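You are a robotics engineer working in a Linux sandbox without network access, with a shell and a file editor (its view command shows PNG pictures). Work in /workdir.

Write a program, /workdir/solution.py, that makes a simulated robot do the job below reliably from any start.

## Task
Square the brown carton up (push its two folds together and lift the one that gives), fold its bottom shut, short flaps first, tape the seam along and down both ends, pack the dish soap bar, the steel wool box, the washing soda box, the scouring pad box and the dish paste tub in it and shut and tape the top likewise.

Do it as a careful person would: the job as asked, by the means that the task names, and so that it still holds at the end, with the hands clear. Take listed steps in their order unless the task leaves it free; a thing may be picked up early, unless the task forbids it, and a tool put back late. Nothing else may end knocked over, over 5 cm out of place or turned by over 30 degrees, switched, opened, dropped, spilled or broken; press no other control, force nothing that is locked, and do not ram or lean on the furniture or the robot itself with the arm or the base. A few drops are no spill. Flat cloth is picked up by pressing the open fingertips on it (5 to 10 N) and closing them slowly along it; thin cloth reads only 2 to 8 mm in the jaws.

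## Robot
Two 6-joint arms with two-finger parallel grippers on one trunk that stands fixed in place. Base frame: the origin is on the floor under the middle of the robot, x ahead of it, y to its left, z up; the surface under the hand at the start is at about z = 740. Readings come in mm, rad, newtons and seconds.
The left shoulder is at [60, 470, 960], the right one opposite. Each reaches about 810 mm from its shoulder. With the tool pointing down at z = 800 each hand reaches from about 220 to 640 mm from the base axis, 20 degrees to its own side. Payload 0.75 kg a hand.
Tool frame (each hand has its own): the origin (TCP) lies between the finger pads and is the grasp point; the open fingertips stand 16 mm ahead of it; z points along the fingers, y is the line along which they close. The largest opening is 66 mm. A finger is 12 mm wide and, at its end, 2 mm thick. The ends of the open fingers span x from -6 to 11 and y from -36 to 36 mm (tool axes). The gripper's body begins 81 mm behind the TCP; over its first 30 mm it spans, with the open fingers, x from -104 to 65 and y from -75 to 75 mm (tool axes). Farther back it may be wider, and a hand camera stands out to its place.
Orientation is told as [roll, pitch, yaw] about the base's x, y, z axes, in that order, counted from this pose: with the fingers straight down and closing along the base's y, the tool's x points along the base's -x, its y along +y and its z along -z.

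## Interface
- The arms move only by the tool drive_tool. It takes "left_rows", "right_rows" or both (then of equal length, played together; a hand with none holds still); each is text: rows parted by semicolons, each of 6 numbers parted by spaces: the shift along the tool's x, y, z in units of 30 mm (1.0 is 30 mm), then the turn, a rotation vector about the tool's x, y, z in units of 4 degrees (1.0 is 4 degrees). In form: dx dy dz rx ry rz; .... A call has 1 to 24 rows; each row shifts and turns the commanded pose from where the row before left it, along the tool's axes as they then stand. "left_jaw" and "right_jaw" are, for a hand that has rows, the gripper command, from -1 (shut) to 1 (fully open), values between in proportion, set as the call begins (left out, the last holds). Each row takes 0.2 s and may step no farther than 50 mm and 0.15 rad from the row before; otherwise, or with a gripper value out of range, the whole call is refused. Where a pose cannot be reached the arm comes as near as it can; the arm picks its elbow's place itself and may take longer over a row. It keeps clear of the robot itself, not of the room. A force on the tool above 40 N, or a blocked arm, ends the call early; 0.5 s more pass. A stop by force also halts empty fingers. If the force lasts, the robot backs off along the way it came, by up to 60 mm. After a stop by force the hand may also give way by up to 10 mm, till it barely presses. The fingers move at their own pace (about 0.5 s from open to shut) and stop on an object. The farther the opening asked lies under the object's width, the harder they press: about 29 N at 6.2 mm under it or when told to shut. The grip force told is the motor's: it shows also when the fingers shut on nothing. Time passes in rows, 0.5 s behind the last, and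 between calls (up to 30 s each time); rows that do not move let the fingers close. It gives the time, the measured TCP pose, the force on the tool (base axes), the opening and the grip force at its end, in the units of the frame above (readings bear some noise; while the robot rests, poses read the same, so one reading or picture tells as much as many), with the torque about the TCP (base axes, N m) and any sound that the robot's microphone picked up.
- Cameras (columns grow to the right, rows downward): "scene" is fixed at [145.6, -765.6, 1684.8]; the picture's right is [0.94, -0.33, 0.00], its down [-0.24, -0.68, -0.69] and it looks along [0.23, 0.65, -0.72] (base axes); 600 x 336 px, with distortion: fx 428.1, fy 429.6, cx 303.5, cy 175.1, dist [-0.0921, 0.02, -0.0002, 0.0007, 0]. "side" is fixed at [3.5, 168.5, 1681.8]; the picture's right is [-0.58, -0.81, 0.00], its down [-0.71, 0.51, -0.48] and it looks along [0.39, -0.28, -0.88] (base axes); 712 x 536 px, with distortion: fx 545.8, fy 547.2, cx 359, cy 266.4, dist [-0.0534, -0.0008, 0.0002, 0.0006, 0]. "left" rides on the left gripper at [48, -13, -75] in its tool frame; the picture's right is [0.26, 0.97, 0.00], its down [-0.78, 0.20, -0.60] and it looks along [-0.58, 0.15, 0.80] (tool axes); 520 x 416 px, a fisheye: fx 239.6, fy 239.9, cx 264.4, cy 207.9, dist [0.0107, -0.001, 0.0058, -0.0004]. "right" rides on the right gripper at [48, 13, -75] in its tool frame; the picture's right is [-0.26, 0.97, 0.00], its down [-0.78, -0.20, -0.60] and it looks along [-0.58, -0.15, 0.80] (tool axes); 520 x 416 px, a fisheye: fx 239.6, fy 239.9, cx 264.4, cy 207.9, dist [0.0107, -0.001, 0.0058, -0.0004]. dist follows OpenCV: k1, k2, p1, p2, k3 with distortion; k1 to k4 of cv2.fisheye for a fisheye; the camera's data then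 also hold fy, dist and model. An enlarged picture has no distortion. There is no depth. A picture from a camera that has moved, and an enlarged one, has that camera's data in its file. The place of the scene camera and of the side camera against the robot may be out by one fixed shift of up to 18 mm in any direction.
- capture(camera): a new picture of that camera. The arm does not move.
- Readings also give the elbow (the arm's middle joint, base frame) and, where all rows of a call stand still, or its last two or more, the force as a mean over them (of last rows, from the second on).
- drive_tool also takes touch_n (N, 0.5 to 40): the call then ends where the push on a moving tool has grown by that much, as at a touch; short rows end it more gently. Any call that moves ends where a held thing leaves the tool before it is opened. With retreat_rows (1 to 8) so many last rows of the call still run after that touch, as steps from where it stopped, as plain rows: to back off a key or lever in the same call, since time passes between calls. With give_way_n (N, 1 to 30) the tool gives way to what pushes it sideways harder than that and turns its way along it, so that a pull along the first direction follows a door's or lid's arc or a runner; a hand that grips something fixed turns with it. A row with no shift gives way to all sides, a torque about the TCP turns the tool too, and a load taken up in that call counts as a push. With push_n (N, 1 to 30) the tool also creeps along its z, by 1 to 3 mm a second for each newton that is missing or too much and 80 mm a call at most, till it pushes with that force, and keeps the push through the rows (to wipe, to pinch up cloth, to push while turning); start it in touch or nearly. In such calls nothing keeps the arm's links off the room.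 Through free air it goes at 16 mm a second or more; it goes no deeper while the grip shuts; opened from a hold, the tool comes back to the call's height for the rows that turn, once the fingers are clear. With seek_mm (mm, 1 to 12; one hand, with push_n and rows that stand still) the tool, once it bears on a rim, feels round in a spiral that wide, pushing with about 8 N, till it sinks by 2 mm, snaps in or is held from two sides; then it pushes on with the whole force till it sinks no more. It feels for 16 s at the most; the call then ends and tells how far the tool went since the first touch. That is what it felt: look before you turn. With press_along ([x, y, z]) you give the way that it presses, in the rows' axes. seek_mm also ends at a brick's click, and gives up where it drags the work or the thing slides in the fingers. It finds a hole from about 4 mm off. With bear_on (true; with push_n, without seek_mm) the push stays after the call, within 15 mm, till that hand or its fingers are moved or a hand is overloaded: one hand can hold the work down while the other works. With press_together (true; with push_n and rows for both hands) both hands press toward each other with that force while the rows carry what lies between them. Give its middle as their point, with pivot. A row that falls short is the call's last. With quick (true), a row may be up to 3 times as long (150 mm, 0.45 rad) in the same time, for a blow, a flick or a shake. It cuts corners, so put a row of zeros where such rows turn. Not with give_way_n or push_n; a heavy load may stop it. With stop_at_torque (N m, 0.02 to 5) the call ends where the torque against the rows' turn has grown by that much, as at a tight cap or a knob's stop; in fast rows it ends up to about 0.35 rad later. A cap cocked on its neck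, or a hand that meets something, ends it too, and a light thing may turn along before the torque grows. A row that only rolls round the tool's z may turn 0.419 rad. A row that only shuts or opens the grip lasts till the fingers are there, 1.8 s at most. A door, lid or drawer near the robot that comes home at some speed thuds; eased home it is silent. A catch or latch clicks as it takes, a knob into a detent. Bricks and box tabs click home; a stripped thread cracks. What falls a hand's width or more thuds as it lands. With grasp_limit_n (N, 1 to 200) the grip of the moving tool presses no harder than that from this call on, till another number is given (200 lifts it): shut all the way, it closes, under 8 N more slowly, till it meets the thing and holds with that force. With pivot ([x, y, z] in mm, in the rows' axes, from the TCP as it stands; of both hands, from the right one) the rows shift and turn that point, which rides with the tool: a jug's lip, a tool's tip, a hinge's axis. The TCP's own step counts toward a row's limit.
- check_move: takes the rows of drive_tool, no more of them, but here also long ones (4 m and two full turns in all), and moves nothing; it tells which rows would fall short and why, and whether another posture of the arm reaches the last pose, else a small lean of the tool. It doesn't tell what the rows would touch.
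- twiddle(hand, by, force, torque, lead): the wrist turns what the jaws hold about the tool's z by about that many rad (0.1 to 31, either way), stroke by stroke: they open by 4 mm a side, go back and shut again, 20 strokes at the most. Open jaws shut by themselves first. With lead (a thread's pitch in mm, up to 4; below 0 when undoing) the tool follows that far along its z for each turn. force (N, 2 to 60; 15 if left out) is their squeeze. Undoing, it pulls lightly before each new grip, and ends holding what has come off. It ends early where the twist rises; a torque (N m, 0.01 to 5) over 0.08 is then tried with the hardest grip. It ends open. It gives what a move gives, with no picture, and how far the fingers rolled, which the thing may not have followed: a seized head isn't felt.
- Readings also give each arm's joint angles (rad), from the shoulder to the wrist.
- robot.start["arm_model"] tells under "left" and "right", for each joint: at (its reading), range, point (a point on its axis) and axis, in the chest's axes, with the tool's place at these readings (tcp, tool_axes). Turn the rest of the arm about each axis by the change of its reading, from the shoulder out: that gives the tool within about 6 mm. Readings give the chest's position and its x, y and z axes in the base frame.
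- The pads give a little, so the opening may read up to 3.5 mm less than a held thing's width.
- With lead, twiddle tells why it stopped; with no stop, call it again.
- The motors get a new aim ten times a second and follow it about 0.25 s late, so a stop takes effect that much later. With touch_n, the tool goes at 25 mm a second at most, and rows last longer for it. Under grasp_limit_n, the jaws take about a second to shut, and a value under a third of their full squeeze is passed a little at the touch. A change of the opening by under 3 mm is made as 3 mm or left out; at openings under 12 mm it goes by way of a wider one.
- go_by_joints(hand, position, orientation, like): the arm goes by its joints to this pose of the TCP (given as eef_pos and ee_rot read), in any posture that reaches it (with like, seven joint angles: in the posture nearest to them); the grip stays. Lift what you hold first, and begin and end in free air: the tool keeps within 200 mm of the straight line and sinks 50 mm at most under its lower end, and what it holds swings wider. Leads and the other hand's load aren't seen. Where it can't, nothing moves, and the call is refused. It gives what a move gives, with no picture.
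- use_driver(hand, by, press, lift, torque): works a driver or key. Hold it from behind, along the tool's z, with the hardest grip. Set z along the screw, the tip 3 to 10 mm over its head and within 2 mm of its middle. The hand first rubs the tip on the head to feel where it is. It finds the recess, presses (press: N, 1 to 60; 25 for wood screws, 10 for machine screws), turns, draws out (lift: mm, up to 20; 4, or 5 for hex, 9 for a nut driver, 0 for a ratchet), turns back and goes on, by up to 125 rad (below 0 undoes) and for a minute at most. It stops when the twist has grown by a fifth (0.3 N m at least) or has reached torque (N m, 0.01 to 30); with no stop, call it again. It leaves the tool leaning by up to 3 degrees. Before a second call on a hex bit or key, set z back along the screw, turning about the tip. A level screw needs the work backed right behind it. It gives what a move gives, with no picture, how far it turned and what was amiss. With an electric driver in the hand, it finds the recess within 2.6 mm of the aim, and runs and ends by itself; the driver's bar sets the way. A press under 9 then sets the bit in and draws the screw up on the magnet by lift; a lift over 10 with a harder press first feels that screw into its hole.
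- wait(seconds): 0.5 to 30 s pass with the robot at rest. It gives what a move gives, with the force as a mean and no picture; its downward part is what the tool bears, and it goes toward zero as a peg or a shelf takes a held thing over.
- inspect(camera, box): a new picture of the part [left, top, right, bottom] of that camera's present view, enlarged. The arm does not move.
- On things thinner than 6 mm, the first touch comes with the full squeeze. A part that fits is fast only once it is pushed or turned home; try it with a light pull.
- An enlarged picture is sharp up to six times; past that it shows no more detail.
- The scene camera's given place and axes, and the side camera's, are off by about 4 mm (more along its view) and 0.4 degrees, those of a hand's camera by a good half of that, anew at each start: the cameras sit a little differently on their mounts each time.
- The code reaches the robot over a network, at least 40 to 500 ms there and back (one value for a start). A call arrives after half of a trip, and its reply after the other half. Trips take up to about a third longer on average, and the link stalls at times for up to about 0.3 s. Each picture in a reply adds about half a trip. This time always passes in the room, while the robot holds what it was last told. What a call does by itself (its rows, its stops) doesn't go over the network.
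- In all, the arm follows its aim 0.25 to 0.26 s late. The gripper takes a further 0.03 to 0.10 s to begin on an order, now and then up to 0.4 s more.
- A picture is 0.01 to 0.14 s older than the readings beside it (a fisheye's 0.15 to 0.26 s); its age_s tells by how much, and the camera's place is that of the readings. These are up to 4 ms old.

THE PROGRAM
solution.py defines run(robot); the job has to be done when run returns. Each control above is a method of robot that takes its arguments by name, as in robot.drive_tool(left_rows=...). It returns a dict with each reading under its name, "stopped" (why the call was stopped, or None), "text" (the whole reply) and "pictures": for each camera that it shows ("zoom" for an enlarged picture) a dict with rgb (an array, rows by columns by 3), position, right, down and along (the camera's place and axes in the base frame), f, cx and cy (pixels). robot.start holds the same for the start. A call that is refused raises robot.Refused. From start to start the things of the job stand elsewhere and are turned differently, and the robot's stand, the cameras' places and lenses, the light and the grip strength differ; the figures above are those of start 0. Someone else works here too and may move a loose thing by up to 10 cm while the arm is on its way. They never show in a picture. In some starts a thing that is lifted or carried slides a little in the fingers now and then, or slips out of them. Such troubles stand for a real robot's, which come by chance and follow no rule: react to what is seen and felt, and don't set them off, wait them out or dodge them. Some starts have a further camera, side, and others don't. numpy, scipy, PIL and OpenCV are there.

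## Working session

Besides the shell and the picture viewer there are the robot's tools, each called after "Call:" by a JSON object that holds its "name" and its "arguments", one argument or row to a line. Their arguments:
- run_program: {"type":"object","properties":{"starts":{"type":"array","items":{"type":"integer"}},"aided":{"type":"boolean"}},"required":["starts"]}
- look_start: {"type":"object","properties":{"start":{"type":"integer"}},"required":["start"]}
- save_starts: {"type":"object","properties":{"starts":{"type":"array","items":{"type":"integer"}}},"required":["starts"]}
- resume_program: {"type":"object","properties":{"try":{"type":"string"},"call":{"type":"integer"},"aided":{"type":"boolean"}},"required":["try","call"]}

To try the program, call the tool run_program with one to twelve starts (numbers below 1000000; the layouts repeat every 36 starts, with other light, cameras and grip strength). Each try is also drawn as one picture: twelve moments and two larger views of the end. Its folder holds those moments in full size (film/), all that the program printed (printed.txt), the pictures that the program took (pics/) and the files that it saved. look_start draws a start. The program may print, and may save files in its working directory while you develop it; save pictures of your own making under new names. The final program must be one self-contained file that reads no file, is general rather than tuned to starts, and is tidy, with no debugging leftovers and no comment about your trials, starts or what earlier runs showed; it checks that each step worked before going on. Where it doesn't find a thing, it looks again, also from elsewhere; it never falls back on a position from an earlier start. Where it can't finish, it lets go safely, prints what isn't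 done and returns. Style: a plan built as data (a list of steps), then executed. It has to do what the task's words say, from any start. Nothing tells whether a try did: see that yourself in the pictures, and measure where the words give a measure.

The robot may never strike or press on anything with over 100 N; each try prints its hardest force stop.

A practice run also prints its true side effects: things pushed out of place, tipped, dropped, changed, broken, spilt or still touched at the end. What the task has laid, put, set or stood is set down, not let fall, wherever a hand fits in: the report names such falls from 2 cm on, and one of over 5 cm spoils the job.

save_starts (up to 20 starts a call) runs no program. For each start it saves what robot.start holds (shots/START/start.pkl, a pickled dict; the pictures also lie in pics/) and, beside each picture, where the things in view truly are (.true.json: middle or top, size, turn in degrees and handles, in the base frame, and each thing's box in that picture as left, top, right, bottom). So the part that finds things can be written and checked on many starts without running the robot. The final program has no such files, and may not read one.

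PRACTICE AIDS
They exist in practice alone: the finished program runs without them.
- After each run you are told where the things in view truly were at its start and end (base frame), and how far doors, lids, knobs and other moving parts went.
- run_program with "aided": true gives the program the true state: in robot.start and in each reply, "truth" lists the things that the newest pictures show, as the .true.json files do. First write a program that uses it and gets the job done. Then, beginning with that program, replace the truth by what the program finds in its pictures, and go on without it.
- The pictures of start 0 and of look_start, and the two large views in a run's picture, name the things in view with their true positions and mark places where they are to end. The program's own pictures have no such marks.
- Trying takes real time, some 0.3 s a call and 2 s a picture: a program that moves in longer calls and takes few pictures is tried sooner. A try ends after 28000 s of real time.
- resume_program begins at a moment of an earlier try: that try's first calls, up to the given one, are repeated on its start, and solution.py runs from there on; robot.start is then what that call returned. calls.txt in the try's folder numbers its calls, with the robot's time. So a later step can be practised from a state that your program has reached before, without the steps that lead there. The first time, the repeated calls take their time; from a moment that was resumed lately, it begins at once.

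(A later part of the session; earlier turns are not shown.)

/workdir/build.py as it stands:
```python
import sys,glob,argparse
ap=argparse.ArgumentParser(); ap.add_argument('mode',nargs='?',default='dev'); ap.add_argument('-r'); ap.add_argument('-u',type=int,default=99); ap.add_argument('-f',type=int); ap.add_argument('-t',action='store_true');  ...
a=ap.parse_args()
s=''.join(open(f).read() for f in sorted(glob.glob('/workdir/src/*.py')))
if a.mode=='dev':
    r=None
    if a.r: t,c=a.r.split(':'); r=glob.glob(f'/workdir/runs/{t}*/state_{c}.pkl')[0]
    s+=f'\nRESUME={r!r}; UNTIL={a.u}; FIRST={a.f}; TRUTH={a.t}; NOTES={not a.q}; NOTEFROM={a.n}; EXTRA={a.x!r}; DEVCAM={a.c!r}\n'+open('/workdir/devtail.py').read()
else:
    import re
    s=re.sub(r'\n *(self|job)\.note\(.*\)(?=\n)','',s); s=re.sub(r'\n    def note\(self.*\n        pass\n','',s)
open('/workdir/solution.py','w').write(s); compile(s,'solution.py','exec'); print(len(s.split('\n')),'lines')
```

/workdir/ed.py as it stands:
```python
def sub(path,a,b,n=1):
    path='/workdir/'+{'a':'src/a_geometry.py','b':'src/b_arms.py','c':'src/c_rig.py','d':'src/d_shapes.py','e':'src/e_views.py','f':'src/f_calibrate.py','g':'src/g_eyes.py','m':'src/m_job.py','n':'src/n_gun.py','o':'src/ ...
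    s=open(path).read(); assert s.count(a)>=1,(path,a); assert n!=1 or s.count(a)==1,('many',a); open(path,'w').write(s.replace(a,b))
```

```bash
cd /workdir && cat src/e_views.py src/f_calibrate.py && cat dry.py
```

```text
# ---------------------------------------------------------------- pictures

ARM_ERRORS = np.r_[[0.04] * 6, [0.008] * 2, [3.0] * 3, [0.005] * 3, [2.5] * 3]   # their usual sizes
TABLE_TINT = vec(-0.17, -0.12)                         # log(R/G) and log(B/G) of the table top under white light
TABLE_COLOUR = vec(150, 180, 160)
COLOURS = {                                            # hue and its spread (degrees), least and most saturation
    "table": (215, 42, 0.10, 0.42), "card": (297, 36, 0.20, 0.95), "tape": (297, 25, 0.55, 9), "red": (353, 24, 0.42, 9),
}


def shades(rgb):
    """Colours as two tints and a brightness, on a scale of logarithms."""
    logs = np.log(rgb + 8)
    return np.stack([logs[..., 0] - logs[..., 1], logs[..., 2] - logs[..., 1], 1.2 * logs[..., 1]], -1)


def ramp(value, width):
    return np.clip(0.5 + value / width, 0, 1)


class View:
    """A picture from a hand's camera, and the joint readings that it was taken at."""

    def __init__(self, arm, angles, picture):
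        self.arm, self.angles, self.lens = arm, angles, picture
        p, R = arm.forward(angles)
        self.seat = R.T @ (picture["position"] - p)
        self.facing = R.T @ np.c_[picture["right"], picture["down"], picture["along"]]
        self.locate()
        self.rgb = cv2.GaussianBlur(picture["rgb"].astype(np.float32), (0, 0), 0.7)
        self.shades = shades(self.rgb)

    def locate(self):
        p, R = self.arm.true_pose(self.angles)
        self.eye, self.axes = p + R @ (self.seat + self.arm.seat_shift), R @ self.arm.seat_turn @ self.facing

    def table_colour(self):
        """Tint and brightness of the bare table in this picture, if enough of it shows."""
        grid = np.stack(np.meshgrid(np.arange(280, 740, 8), np.arange(-400, 240, 8), TABLE), -1).reshape(-1, 3)
        pixels = self.project(grid)
        tint, rgb = self.sample(self.shades, pixels)[:, :2], self.sample(self.rgb, pixels)
        bare = (tint[:, 0] < -0.05) & (tint[:, 0] > -0.4) & (tint[:, 1] < 0) & (tint[:, 1] > -0.35) & (rgb[:, 1] > 55)
        unclipped = bare & (rgb[:, 1] < 245)
        if bare.sum() > 100:
            return np.median(tint[unclipped if unclipped.sum() > 40 else bare], axis=0), np.median(rgb[bare, 1])

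    def balance(self, table_tint, brightness):
        self.table = vec(*table_tint, 1.2 * np.log(brightness + 8))
        tint = self.shades[..., :2] - table_tint + TABLE_TINT
        self.hue = np.degrees(np.arctan2(tint[..., 1], tint[..., 0])).astype(np.float32)
        self.saturation = np.linalg.norm(tint, axis=2).astype(np.float32)
        dark = ((self.rgb.max(2) < 0.45 * brightness) & (self.saturation < 0.25)).astype(np.uint8)
        robot = cv2.morphologyEx(cv2.morphologyEx(dark, cv2.MORPH_OPEN, np.ones((5, 5))), cv2.MORPH_CLOSE, np.ones((9, 9)))
        self.blocked = cv2.dilate(robot, np.ones((5, 5))) > 0
        self.maps = {}

    def coloured(self, colours):
        """How surely each pixel has one of the colours; not a number where the robot is in the way."""
        if colours == "not table":
            return 1 - self.coloured("table")
        if colours not in self.maps:
            names = colours.split()
            shares = [ramp(spread - abs(wrap(self.hue - hue)), 14) * ramp(self.saturation - least, 0.1)
                      * ramp(most - self.saturation, 0.1) for hue, spread, least, most in map(COLOURS.get, names)]
            self.maps[colours] = np.where(self.blocked, np.nan, np.max(shares, axis=0)).astype(np.float32)
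        return self.maps[colours]

    def project(self, points):
        ray, lens = (points - self.eye) @ self.axes, self.lens
        radius = np.hypot(ray[..., 0], ray[..., 1]) + 1e-9
        angle = np.minimum(np.arctan2(radius, ray[..., 2]), 1.6)
        scale = angle * np.polyval([*lens["dist"][::-1], 1], angle ** 2) / radius
        return ray[..., :2] * scale[..., None] * [lens["f"], lens["fy"]] + [lens["cx"], lens["cy"]]

    @staticmethod
    def sample(image, pixels):
        grid = pixels.reshape(len(pixels), -1, 2).astype(np.float32)
        values = cv2.remap(image, grid, None, cv2.INTER_LINEAR, borderValue=(np.nan,) * 3)
        return values.reshape(pixels.shape[:-1] + image.shape[2:])

    def share(self, colours, points):
        return self.sample(self.coloured(colours), self.project(points))

    def shades_at(self, points):
        """How the colours at the points differ from the table's."""
        return self.sample(self.shades, self.project(points)) - self.table + 0 * self.share("table", points)[..., None]

    def edges(self, colours, points, out, reach):
        """Look along the way out from each point for the place where the colour ends."""
        pixels = self.project(points)
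        tangent = self.project(points + np.cross(out, points - self.eye) / 300) - pixels
        normals = tangent[:, ::-1] * [1, -1] / np.linalg.norm(tangent, axis=1)[:, None]
        normals *= np.sign(((self.project(points + out) - pixels) * normals).sum(1))[:, None]
        steps = np.arange(-reach - 4, reach + 5)
        profile = self.sample(self.coloured(colours), pixels[:, None] + steps[:, None] * normals[:, None])
        means = (profile[:, :-2] + profile[:, 1:-1] + profile[:, 2:]) / 3
        drop = means[:, :-4] - means[:, 4:]
        best = np.nan_to_num(drop * (1 - 0.3 * (steps[3:-3] / (reach + 1)) ** 2)).argmax(1)
        pixels = pixels + steps[3:-3][best, None] * normals
        fine = np.arange(-3, 3.1, 0.5)
        change = np.linalg.norm(np.diff(self.sample(self.rgb, pixels[:, None] + fine[:, None] * normals[:, None]), axis=1), axis=2)
        weights = np.nan_to_num(change) ** 3 + 1e-6
        pixels += (weights @ (fine[1:] - 0.25) / weights.sum(1))[:, None] * normals
        return pixels, normals, drop[np.arange(len(best)), best] > 0.45, np.isfinite(drop[:, reach + 1])


def search(views, shape, colours, guess, span, turns, step):
    """The pose near the guess at which the shape's outline best parts the colour from the rest."""
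    ticks = np.arange(-span, span + 1, step)
    shifts = np.stack(np.meshgrid(ticks, ticks, 0), -1).reshape(-1, 1, 3)
    found = []
    for yaw in guess[2] + np.array(turns):
        bodies, score, total = placed(shape, [*guess[:2], yaw]), 0, 1
        for view in views:
            pairs, shares, out = outline(bodies, view.eye, min(2.5 * step, 25))
            points = between(corners_of(bodies), pairs, shares) + shifts
            contrast = view.share(colours, points - step * out) - view.share(colours, points + step * out)
            score, total = score + np.nansum(contrast, axis=1), total + len(out)
        found.append((score.max() / total, *(guess[:2] + shifts[score.argmax(), 0, :2]), yaw))
    return vec(*max(found)[1:]), max(found)[0]


def match(view, bodies, colours, reach, hidden_by=()):
    """Edge points of the bodies, where the picture shows them, and how many of them were in plain view."""
    pairs, shares, out = outline(bodies, view.eye, 6, hidden_by)
    if not len(out):
        return (pairs, shares, np.zeros((0, 2)), np.zeros((0, 2))), 0
    pixels, normals, found, in_view = view.edges(colours, between(corners_of(bodies), pairs, shares), out, reach)
    return (pairs[found], shares[found], pixels[found], normals[found]), in_view.sum()


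def misses(view, corners, matches):
    pairs, shares, pixels, normals = matches
    return ((view.project(between(corners, pairs, shares)) - pixels) * normals).sum(1)


def adjust(errors, values, scales, tolerance, prior):
    """Least squares that shrugs off outliers and stays within about the scales of the prior."""
    for _ in range(2):
        error = errors(values)
        slopes = np.array([errors(values + nudge) - error for nudge in np.diag(scales / 1000)]).T * 1000
        change = np.zeros(len(values))
        for _ in range(8):
            weighted = slopes.T / (tolerance ** 2 + (error + slopes @ change) ** 2) / 8
            change = -np.linalg.solve(weighted @ slopes + np.eye(len(values)), weighted @ error + (values - prior) / scales)
        values = values + change * scales
    return values


def refine(views, model, colours, values, scales, hidden_by=()):
    """Fit the model's values to the edges in the views. Gives them, and the share and count of edge points that agree."""
    prior = values
    for reach in (9, 5, 3):
        matched = [match(view, model(values), colours, reach, hidden_by) for view in views]

        def errors(trial):
            corners = corners_of(model(trial))
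            return np.concatenate([misses(view, corners, matches) for view, (matches, _) in zip(views, matched)])

        values = adjust(errors, values, scales, reach / 3, prior)
    agreeing = (abs(errors(values)) < 2.5).sum()
    return values, agreeing / (1 + sum(count for _, count in matched)), agreeing


def calibrate(views, arms, things, rough):
    """Find the errors of the arms that make all views agree on the things, each (shape, colours, pose).

    Gives their poses, and the least share of a thing's edge points that agree.
    """
    def unpack(values):
        for hand, errors in zip(HANDS, values[:34].reshape(2, 17)):
            arms[hand].set_errors(errors)
        for view in views:
            view.locate()
        return [placed(shape, pose) for (shape, _, _), pose in zip(things, values[34:].reshape(-1, 3))]

    def errors(values):
        corners = [corners_of(bodies) for bodies in unpack(values)]
        return np.concatenate([misses(view, corners[k], matches) for view, k, matches, _ in matched])

    def roughly(view, shape, colours, pose):
        pose, score = search([view], shape, colours, pose, 63, (-8, -4, 0, 4, 8), 7)
        return [part[:999 * (score > 0.2)] for part in match(view, placed(shape, pose), colours, 10)[0]]

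    poses = np.concatenate([pose for _, _, pose in things])
    values, prior = np.r_[arms["left"].errors, arms["right"].errors, poses], np.r_[np.zeros(34), poses]
    scales = np.r_[np.tile(ARM_ERRORS, 2), np.tile([50, 50, 10], len(things))]
    if rough:
        matched = [(view, k, roughly(view, *thing), 0) for view in views for k, thing in enumerate(things)]
        values = adjust(errors, values, scales, 5, prior)
    for reach in (10, 5) if rough else (10, 5, 3):
        matched = [(view, k, *match(view, bodies, things[k][1], reach)) for k, bodies in enumerate(unpack(values)) for view in views]
        values = adjust(errors, values, scales, reach / 3, prior)
    tally = np.zeros((len(things), 2))
    corners = [corners_of(bodies) for bodies in unpack(values)]
    for view, k, matches, count in matched:
        tally[k] += (abs(misses(view, corners[k], matches)) < 2.5).sum(), count + 1
    return values[34:].reshape(-1, 3), (tally[:, 0] / tally[:, 1]).min()


def table_edge(views, out, distances, along):
    """How far in the direction out the table reaches, looked for at these distances and over that stretch."""
    grid = distances[:, None, None] * out + along[:, None] * np.cross(out, Z) + TABLE * Z
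    drop = sum(np.nansum(view.share("table", grid - 5 * out) - view.share("table", grid + 5 * out), axis=1)
               - np.nansum(view.share("card", grid + 5 * out), axis=1) for view in views)
    return distances[drop.argmax()]


def label_match(image, good, yaw):
    """How well the good's label, turned so, matches at each place of a top view with pixels of 3 mm."""
    x, y = np.meshgrid(np.arange(-51, 52, 3.0), np.arange(-51, 52, 3.0))
    outside, colour = good.label(x * cos(yaw) + y * sin(yaw), y * cos(yaw) - x * sin(yaw))
    window = (outside < 4 * good.is_round).astype(np.float32)
    pattern = (shades(colour) - shades(TABLE_COLOUR)) * (outside < 0)[..., None]
    pattern = ((pattern - pattern[window > 0].mean(0) / 2) * window[..., None]).astype(np.float32)
    sums = cv2.filter2D(image, -1, window)[17:-17, 17:-17]
    level = sums / window.sum() / 2
    power = cv2.matchTemplate((image ** 2).sum(2), window, cv2.TM_CCORR) - 1.5 * (level * sums).sum(2)
    product = cv2.matchTemplate(image, pattern, cv2.TM_CCORR) - level @ pattern.sum((0, 1))
    return product / np.sqrt((abs(power) + 0.5) * (pattern ** 2).sum())


def spot_good(views, good, middle, span, others, foot=TABLE):
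    """The pose within the span of the middle at which the good's label and outline fit best, and how well (0 to 1)."""
    xs, ys = (np.arange(m - span - 51, m + span + 52, 3.0) for m in middle[:2])
    grid = np.stack(np.meshgrid(xs, ys, foot + good.size[2]), -1)[:, :, 0]
    layers = np.array([view.shades_at(grid) for view in views])
    for view, layer in zip(views, layers):
        layer[struck(others, view.eye, grid.reshape(-1, 3), 1).reshape(grid.shape[:2])] = np.nan
    image = np.ma.median(np.ma.masked_invalid(layers), axis=0).filled(0).astype(np.float32)
    scores = np.array([label_match(image, good, yaw) for yaw in range(0, 10 if good.is_round else 360, 10)])
    fits, grid = [], grid[17:-17, 17:-17]
    scores[:, struck(others, at_height(middle, 9999), grid.reshape(-1, 3)).reshape(grid.shape[:2])] = -1
    for _ in range(2 + span // 35):
        turned, row, column = np.unravel_index(scores.argmax(), scores.shape)
        place = grid[row, column]
        nearest = sorted(views, key=lambda view: np.linalg.norm(view.eye - place))[:4]
        pose, share, count = refine(nearest, lambda values: placed(good.shape(foot), values), "not table",
                                    vec(*place[:2], 10 * turned), vec(4, 4, 6), others)
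        fits.append((0.6 * scores.max() + 0.4 * share * min(1, count / 40), *pose))
        scores[:, np.linalg.norm(grid - place, axis=2) < 35] = -1
    return vec(*max(fits)[1:]), max(fits)[0]
"""offline dry run: python3 dry.py [layouts...]  (-v: all warnings; -s a:b step range to report)"""
import sys
exec(open('/workdir/off.py').read())
from collections import defaultdict
L=pickle.load(open('/workdir/layouts.pkl','rb')); ST=pickle.load(open('/workdir/shots/20/start.pkl','rb'))
def box_pts(x0,x1,y0,y1,d0,d1,sp=12):
    ax=[np.linspace(a,b,max(2,int(abs(b-a)/sp)+1)) for a,b in ((x0,x1),(y0,y1),(16-d0,16-d1))]; P=np.stack(np.meshgrid(*ax),-1).reshape(-1,3)
    on=sum((P[:,i]==ax[i][0])|(P[:,i]==ax[i][-1]) for i in range(3)); return P[on>=2] if sp<20 else P[on>=1]
PARTS={'rail':box_pts(-30,30,-75,75,92,120),'bigcam':box_pts(-104,-60,-22,22,108,155),'cam':box_pts(45,65,-24,24,88,108),'body':box_pts(-30,30,-30,30,120,230,20)}
def depth(P,prism):
    ring,other=prism; cap=np.cross(ring[1]-ring[0],ring[2]-ring[1]); n=np.vstack([np.cross(np.roll(ring,-1,axis=0)-ring,other-ring),cap,cap]); a=np.vstack([ring,ring[0],other[0]])
    n*=np.sign(((a-(ring+other).mean(0)/2)*n).sum(1))[:,None]; n/=np.linalg.norm(n,axis=1)[:,None]; d=P@n.T-(a*n).sum(1); return np.where(d.max(1)>0,np.linalg.norm(np.maximum(d,0),axis=1) if len(n)==6 else d.max(1),d.max(1)).min()
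def index(arm,q,gunat,wt):
    p,R,pts,ax=arm.chain(q); S,E,Wr=pts[0],pts[2],pts[3]; r=lambda P:(P-S)@heading(np.degrees(q[0]))/1000
    return 9.81*(0.793*r(S+(E-S)*0.68)+0.322*r(E+(Wr-E)*.35)+0.415*r(E+(Wr-E)*.84)+.115*r(Wr+40*R[:,2])+.45*r(Wr+95*R[:,2])+.17*r(Wr+150*R[:,2]))+wt*r(gunat)
< truncated lines 260-317 >
... else (0,90,j.flaps[2],90)
    return (0,90,j.flaps[2] if 'top' not in W.label else 50,90) if 'short' in W.label else j.flaps
W.flaps=flaps
def traced(name):
    f=globals()[name]
    def g(*a,**k): W.ops[name]=W.ops.get(name,0)+1; W.log.append(name); return f(*a,**k)
    globals()[name]=g
for n in ('drag_gun','swing_handle','slide_gun','take_far_flap','drag'): traced(n)
Job.note=lambda j,tag,**k: W.ops.__setitem__('folds',1) if tag=='right folded' else None
def dry(lay,lo=0,hi=99,times=False):
    W.lay=L[lay]; W.hub=np.array(L[lay]['hub'])+[16,0]*0 if False else np.array(L[lay]['hub'],float); W.near,W.left=EDGES[lay]; W.warn={}; W.log=[]
    j=W.job=Job.__new__(Job); j.rig=DryRig(); j.eyes=DryEyes(j.rig); j.box=j.hinge=j.gun=j.gun_home=j.held=None; j.flaps=UPRIGHT; j.goods={}; info=[]
    global CLEAR; want='-q' not in sys.argv
    for W.step,(W.label,f,*a) in enumerate(PLAN):
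        if W.step>hi: break
        W.ops={}; t=j.rig.t; CLEAR=want and W.step>=lo
        try: f(j,*a)
        except Trouble as e: info.append(f'TROUBLE{W.step} {e}')
        if times: print(W.step,W.label,round(j.rig.t-t))
        if W.step in (7,12): info.append(f'box{W.step}={np.int32(j.box.centre[:2])},{j.box.yaw:.0f}')
        if W.step==6: info.append(f'ready={np.int32(j.gun.centre[:2]-W.hub)},{j.gun.yaw:.0f}')
        info+=[f'{W.step}:{k[:7]}'+(f'x{v}' if v>1 else '') for k,v in W.ops.items() if k!='folds' and (W.step,k) not in ((6,'swing_handle'),(7,'take_far_flap'),(20,'take_far_flap'),(24,'swing_handle'))or v>1]
    return j,info,{k:v for k,v in W.warn.items() if k[0]>=lo}
EDGES=pickle.load(open('/workdir/edges.pkl','rb'))
if __name__=='__main__':
    a=[x for x in sys.argv[1:] if not x.startswith('-') and ':' not in x]; lo,hi=next((map(int,x.split(':')) for x in sys.argv[1:] if ':' in x),(0,99)); lays=list(map(int,a)) or range(36)
    def one(l):
        j,info,w=dry(l,lo,hi,'-t' in sys.argv); return l,j.rig.t,info,w
    import multiprocessing as mp; ALL=defaultdict(dict)
    for l,t,info,w in mp.Pool(2).imap(one,lays) if len(lays)>1 else map(one,lays):
        if '-i' in sys.argv or any('TROUBLE' in x for x in info): print(l,f't={t:.0f}',*info)
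        for k,v in w.items(): ALL[k[:3]].setdefault(l,[0,set()]); ALL[k[:3]][l][0]=min(ALL[k[:3]][l][0],v); ALL[k[:3]][l][1].add(k[3])
    for k,d in sorted(ALL.items()):
        o=sorted(d,key=lambda l:d[l][0]); print(*k,f'n={len(d)}',' '.join(f'{l}:{d[l][0]:.0f}' for l in o[:4]),','.join(sorted(set().union(*[v[1] for v in d.values()]))))
```

```bash
cd /workdir && sed -n 16,80p dry.py | cut -c1-330; time python3 dry.py 20 24 0 33 1 5 9 4 -i
```

```text
class World: pass
class DryRig(Rig):
    def __init__(s):
        s.arms={h:Arm(h,ST) for h in HANDS}; s.now=dict(ST); s.t=0; s.jaw={h:66 for h in HANDS}; s.sounds=''; s.width=None
        for h in HANDS: Rig.take_over(s,h)
    def angles(s,h): return s.arms[h].aim_q if s.arms[h].aim_q is not None else Rig.angles(s,h)
    def lag(s,h): return vec(0,0,20*(W.step==3))
    def opening(s,h): return max(s.jaw[h],s.width or 2)
    def wait(s,t): s.t+=t
    def settle(s,*h,**k): s.t+=1.2
    def play(s,rows,jaws,options):
        n=len(next(iter(rows.values()))); s.t+=n*.2+.8*-(-n//24); s.jaw.update(jaws); s.sounds='rip'; import inspect as I; line=next(f'{f.filename.split("/")[-1][0]}{f.lineno}' for f in I.stack(0) if f.filename.split('/')[-1][0] in 'mnog')
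        for i in range(n):
            for h in rows:
                a=s.arms[h]; w,q,a.way=rows[h][i]; dq=abs(q-a.aim_q).max(); a.aim_q=q; a.push=w[2]; p,R=w[:2]; wr=p-a.hand*R[:,2]-a.shoulder
                for k,v in (('far',580-np.linalg.norm(wr)),('near',np.hypot(*wr[:2])-190),('room',(a.room(q)-.02)*100),('q4',(abs(q[4])-(.27 if W.job.held else .12))*100),('dq',(.5-dq)*100)): warn(h[0],k+(str(np.argmin(np.minimum(q-a.limits[:,0],a.limits[:,1]-q))) if k=='room' else ''),v,line)
            if 'right' in rows and s.arms['right'].way[1]<0 and s.arms['right'].push[2]>2.5-9*bool(W.job.held):
                a=s.arms['right']; p,R=s.aim('right')[:2]; hd=W.job.held; warn('r','lift',(11.3-index(a,a.aim_q,p+R@(hd[0]+hd[1]@GUN_WEIGHT_AT) if hd else p+R@TIP,5 if hd else a.push[2]+.5))*10,line)
            if CLEAR and (i%2==0 or i==n-1): s.clear(rows,line)
        return True
    def clear(s,hands,line):
        j=W.job; obs={'beam':[block(vec(60,0,796),vec(200,1200,76))],'table':[block(vec(W.near+400,W.left-600,720),vec(800,1200,40))]}
        if j.gun and not j.held: obs['gun']=solids(gun_bulk()[:2],j.gun); obs['leaf']=[block(vec(W.hub[0]+135,W.hub[1]-30,900),vec(60,420,320))]
        if j.hinge and W.label not in ('turn the carton over',): obs['box']=solids(standing_carton(j.hinge,W.flaps(j)),j.box)
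        obs['goods']=[b for g,sp in j.goods.items() for b in solids(g.shape(),sp)]
        cl={}
        for h in HANDS: p,R=s.aim(h)[:2]; cl[h]={k:p+P@R.T for k,P in PARTS.items()}
        if j.held:
            p,R=s.aim('right')[:2]; 
            if 'lay' not in W.label: cl['right']['roll']=p+(j.held[0]+corners_of(gun_bulk()[:1])@j.held[1].T)@R.T
        for h in hands:
            for k,P in cl[h].items():
                c=P.mean(0)
                for name,S in obs.items():
                    for b in S:
                        if (np.maximum(b.min((0,1))-P.max(0),P.min(0)-b.max((0,1)))).max()<8: warn(h[0],k+'-'+name,depth(P,b)-4,line)
        A,B=(np.concatenate(list(cl[h].values())+[s.tip(h)[None]]) for h in HANDS)
        if np.linalg.norm(A.mean(0)-B.mean(0))<400:
            from scipy.spatial import cKDTree; warn('b','hands',cKDTree(A).query(B)[0].min()-30,line)
def warn(h,k,v,line):
    if v<0:
        key=(W.step,h,k,line); W.warn[key]=min(W.warn.get(key,0),v)
class DryEyes(Eyes):
    def picture(s,h): s.rig.t+=.2; return None
    def survey(s):
        s.from_aside(HANDS)
        for h in HANDS: s.look(h,WORK_AREA,ALL_ROUND); s.look(h,GUN_AREA,((25,45,250),(0,50,330))); s.rig.park(h)
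        s.table_near,s.table_left=W.near,W.left; s.rig.t+=13; f=W.lay['flat']; return Spot(f[:2],f[2]),Spot(W.hub,W.lay['gunyaw'])
    def fit(s,name,views,model,colours,guess,*a): s.rig.t+=1.5; return Spot(guess[:2],guess[2]),guess[3:]
    def tape_on(s,*a): return [1,1,1]
    def held_gun(s,o,a): return o,a
    def goods(s,wanted,others,above=860):
        for x in (-130,120): s.look('right',GOODS_AREA+x*X,((0,70,300),(-40,55,280)),above)
        s.rig.t+=10; return {g:Spot(W.lay['goods'][g.name][:2],W.lay['goods'][g.name][2]) for g in wanted}
    def good(s,good,guess,others): s.look('right',guess.at(0,0,770),[(-25,58,220)],880); s.rig.width=good.size[1]-1; return guess
W=World(); CLEAR='-q' not in sys.argv
def flaps(j):
    if 'long' in W.label: return (90,90,90,90) if W.ops.get('folds') else (0,90,j.flaps[2],90)
    return (0,90,j.flaps[2] if 'top' not in W.label else 50,90) if 'short' in W.label else j.flaps
W.flaps=flaps
def traced(name):
    f=globals()[name]
    def g(*a,**k): W.ops[name]=W.ops.get(name,0)+1; W.log.append(name); return f(*a,**k)
    globals()[name]=g
for n in ('drag_gun','swing_handle','slide_gun','take_far_flap','drag'): traced(n)
20 t=957 ready=[0 0],62 box7=[362  35],137 box12=[362  10],90 13:take_fa 19:take_fa 21:take_fa 26:swing_h
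24 t=1032 2:drag_gu 2:drag ready=[ -7 -98],62 6:slide_g box7=[345  92],137 box12=[345  85],90 13:take_fa 17:drag 19:take_fa 21:take_fa 26:slide_g 26:swing_h
0 t=1010 ready=[-20 -38],62 6:slide_g box7=[345  35],137 box12=[345  10],90 13:take_fa 18:drag 19:take_fa 21:take_fa 26:slide_g 26:swing_h
33 t=1055 2:drag_gu 2:drag ready=[-53 -34],62 6:slide_g box7=[362  77],137 box12=[362  73],90 13:take_fa 15:drag 18:drag 19:take_fa 21:take_fa 26:slide_g 26:swing_h
1 t=1056 2:drag_gu 2:drag ready=[-73 -39],62 6:slide_g box7=[362  38],137 box12=[362  22],90 13:take_fa 17:drag 18:drag 19:take_fa 21:take_fa 26:slide_g 26:swing_h
5 t=1019 2:drag_gu ready=[-43 -81],62 6:slide_g box7=[362  35],137 box12=[362  10],90 13:take_fa 18:drag 19:take_fa 21:take_fa 26:slide_g 26:swing_h
9 t=983 ready=[0 0],62 box7=[345  35],137 box12=[345  10],90 13:take_fa 18:drag 19:take_fa 21:take_fa 26:swing_h
4 t=965 ready=[0 0],62 box7=[345  35],137 box12=[345  10],90 13:take_fa 19:take_fa 21:take_fa 26:swing_h
2 l far n=1 1:-0 n19,n21
2 l q4 n=1 24:-4 n21,n22
3 b hands n=8 24:-13 0:-13 33:-13 1:-13 m137,m138,m139
3 l far n=2 9:-2 4:-2 m137
4 l far n=1 1:-1 m187
5 b hands n=8 24:-12 20:-12 5:-12 33:-12 m219,m222
6 r cam-goods n=1 5:-9 n72,n73
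6 r far n=1 5:-15 n70,n72,n73
6 r rail-box n=1 0:-0 n73
6 r room1 n=1 5:-11 n70,n72,n73
7 b hands n=8 33:-14 1:-14 24:-14 5:-14 m273,m274,m309
7 l far n=3 20:-5 5:-5 1:-4 m307
9 b hands n=8 33:-27 1:-27 24:-27 9:-27 n169,n184
9 r q4 n=7 20:-7 5:-7 1:-7 0:-6 n169
10 r lift n=8 24:-12 0:-12 33:-11 1:-11 n211,n92
14 r bigcam-box n=8 1:-3 24:-3 33:-3 20:-3 o78,o80,o83,o85,o88
14 r far n=2 33:-8 24:-5 o78,o91
14 r near n=1 4:-12 g34,o50
14 r rail-box n=1 1:-2 o50,o52,o54,o57
15 r bigcam-box n=8 24:-3 1:-3 33:-3 0:-3 o78,o80,o85,o88
15 r far n=2 33:-18 24:-14 o74,o75,o78,o91,o92
15 r q4 n=1 33:-11 n21,n22,n23
16 r bigcam-box n=8 33:-0 1:-0 0:-0 9:-0 o78,o80
16 r far n=2 33:-16 24:-12 o75,o78,o91,o92
17 r far n=2 33:-18 24:-14 o74,o75,o78,o91,o92
17 r q4 n=1 1:-7 n22,n23
18 r far n=2 33:-26 24:-23 o74,o75,o78,o80,o91,o92
20 b hands n=8 0:-0 20:-0 24:-0 33:-0 m239
21 b hands n=8 24:-14 0:-14 20:-14 33:-14 m273,m274,m309
23 b hands n=8 24:-27 5:-27 1:-27 9:-27 n169,n184
23 r q4 n=8 0:-13 4:-13 24:-13 9:-13 n169
24 r lift n=8 24:-12 0:-12 33:-11 1:-11 n211,n92
26 r far n=4 5:-28 1:-28 33:-7 24:-7 n73,n75
26 r rail-box n=1 24:-6 n105,n72,n73,n91,n92
26 r room1 n=4 1:-29 5:-29 33:-5 24:-4 n73,n75
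real	0m47.768s
user	1m31.719s
sys	0m0.312s
```

```bash
cd /workdir && python3 - <<'E'
from ed import sub
sub('o',"max(330, job.eyes.table_near + 88)","max(310, job.eyes.table_near + 76)")
E
python3 dry.py 24 33 1 4 13:19 -i; python3 build.py
```

```text
24 t=768 2:drag_gu 2:drag ready=[ -7 -98],62 6:slide_g box7=[345  92],137 box12=[345  85],90 13:take_fa 17:drag 19:take_fa
33 t=793 2:drag_gu 2:drag ready=[-53 -34],62 6:slide_g box7=[362  77],137 box12=[362  73],90 13:take_fa 15:drag 18:drag 19:take_fa
1 t=794 2:drag_gu 2:drag ready=[-73 -39],62 6:slide_g box7=[362  38],137 box12=[362  22],90 13:take_fa 17:drag 18:drag 19:take_fa
4 t=720 ready=[0 0],62 box7=[345  35],137 box12=[345  10],90 13:take_fa 19:take_fa
14 r bigcam-box n=4 24:-3 33:-3 1:-3 4:-3 o78,o80,o83,o85,o88
14 r far n=1 33:-2 o91
14 r near n=1 4:-12 g34,o50
14 r rail-box n=1 1:-2 o50,o52,o54,o57
15 r bigcam-box n=4 33:-3 1:-3 4:-3 24:-3 o78,o80,o85,o88
15 r far n=2 33:-12 24:-5 o75,o78,o91
15 r q4 n=1 33:-11 n21,n22,n23
16 r bigcam-box n=4 4:-0 1:-0 33:-0 24:-0 o78,o80
16 r far n=2 33:-10 24:-3 o75,o78,o91
17 r far n=2 33:-12 24:-5 o75,o78,o91
17 r q4 n=1 1:-7 n22,n23
18 r far n=2 33:-21 24:-15 o74,o75,o78,o80,o91,o92
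1810 lines
```

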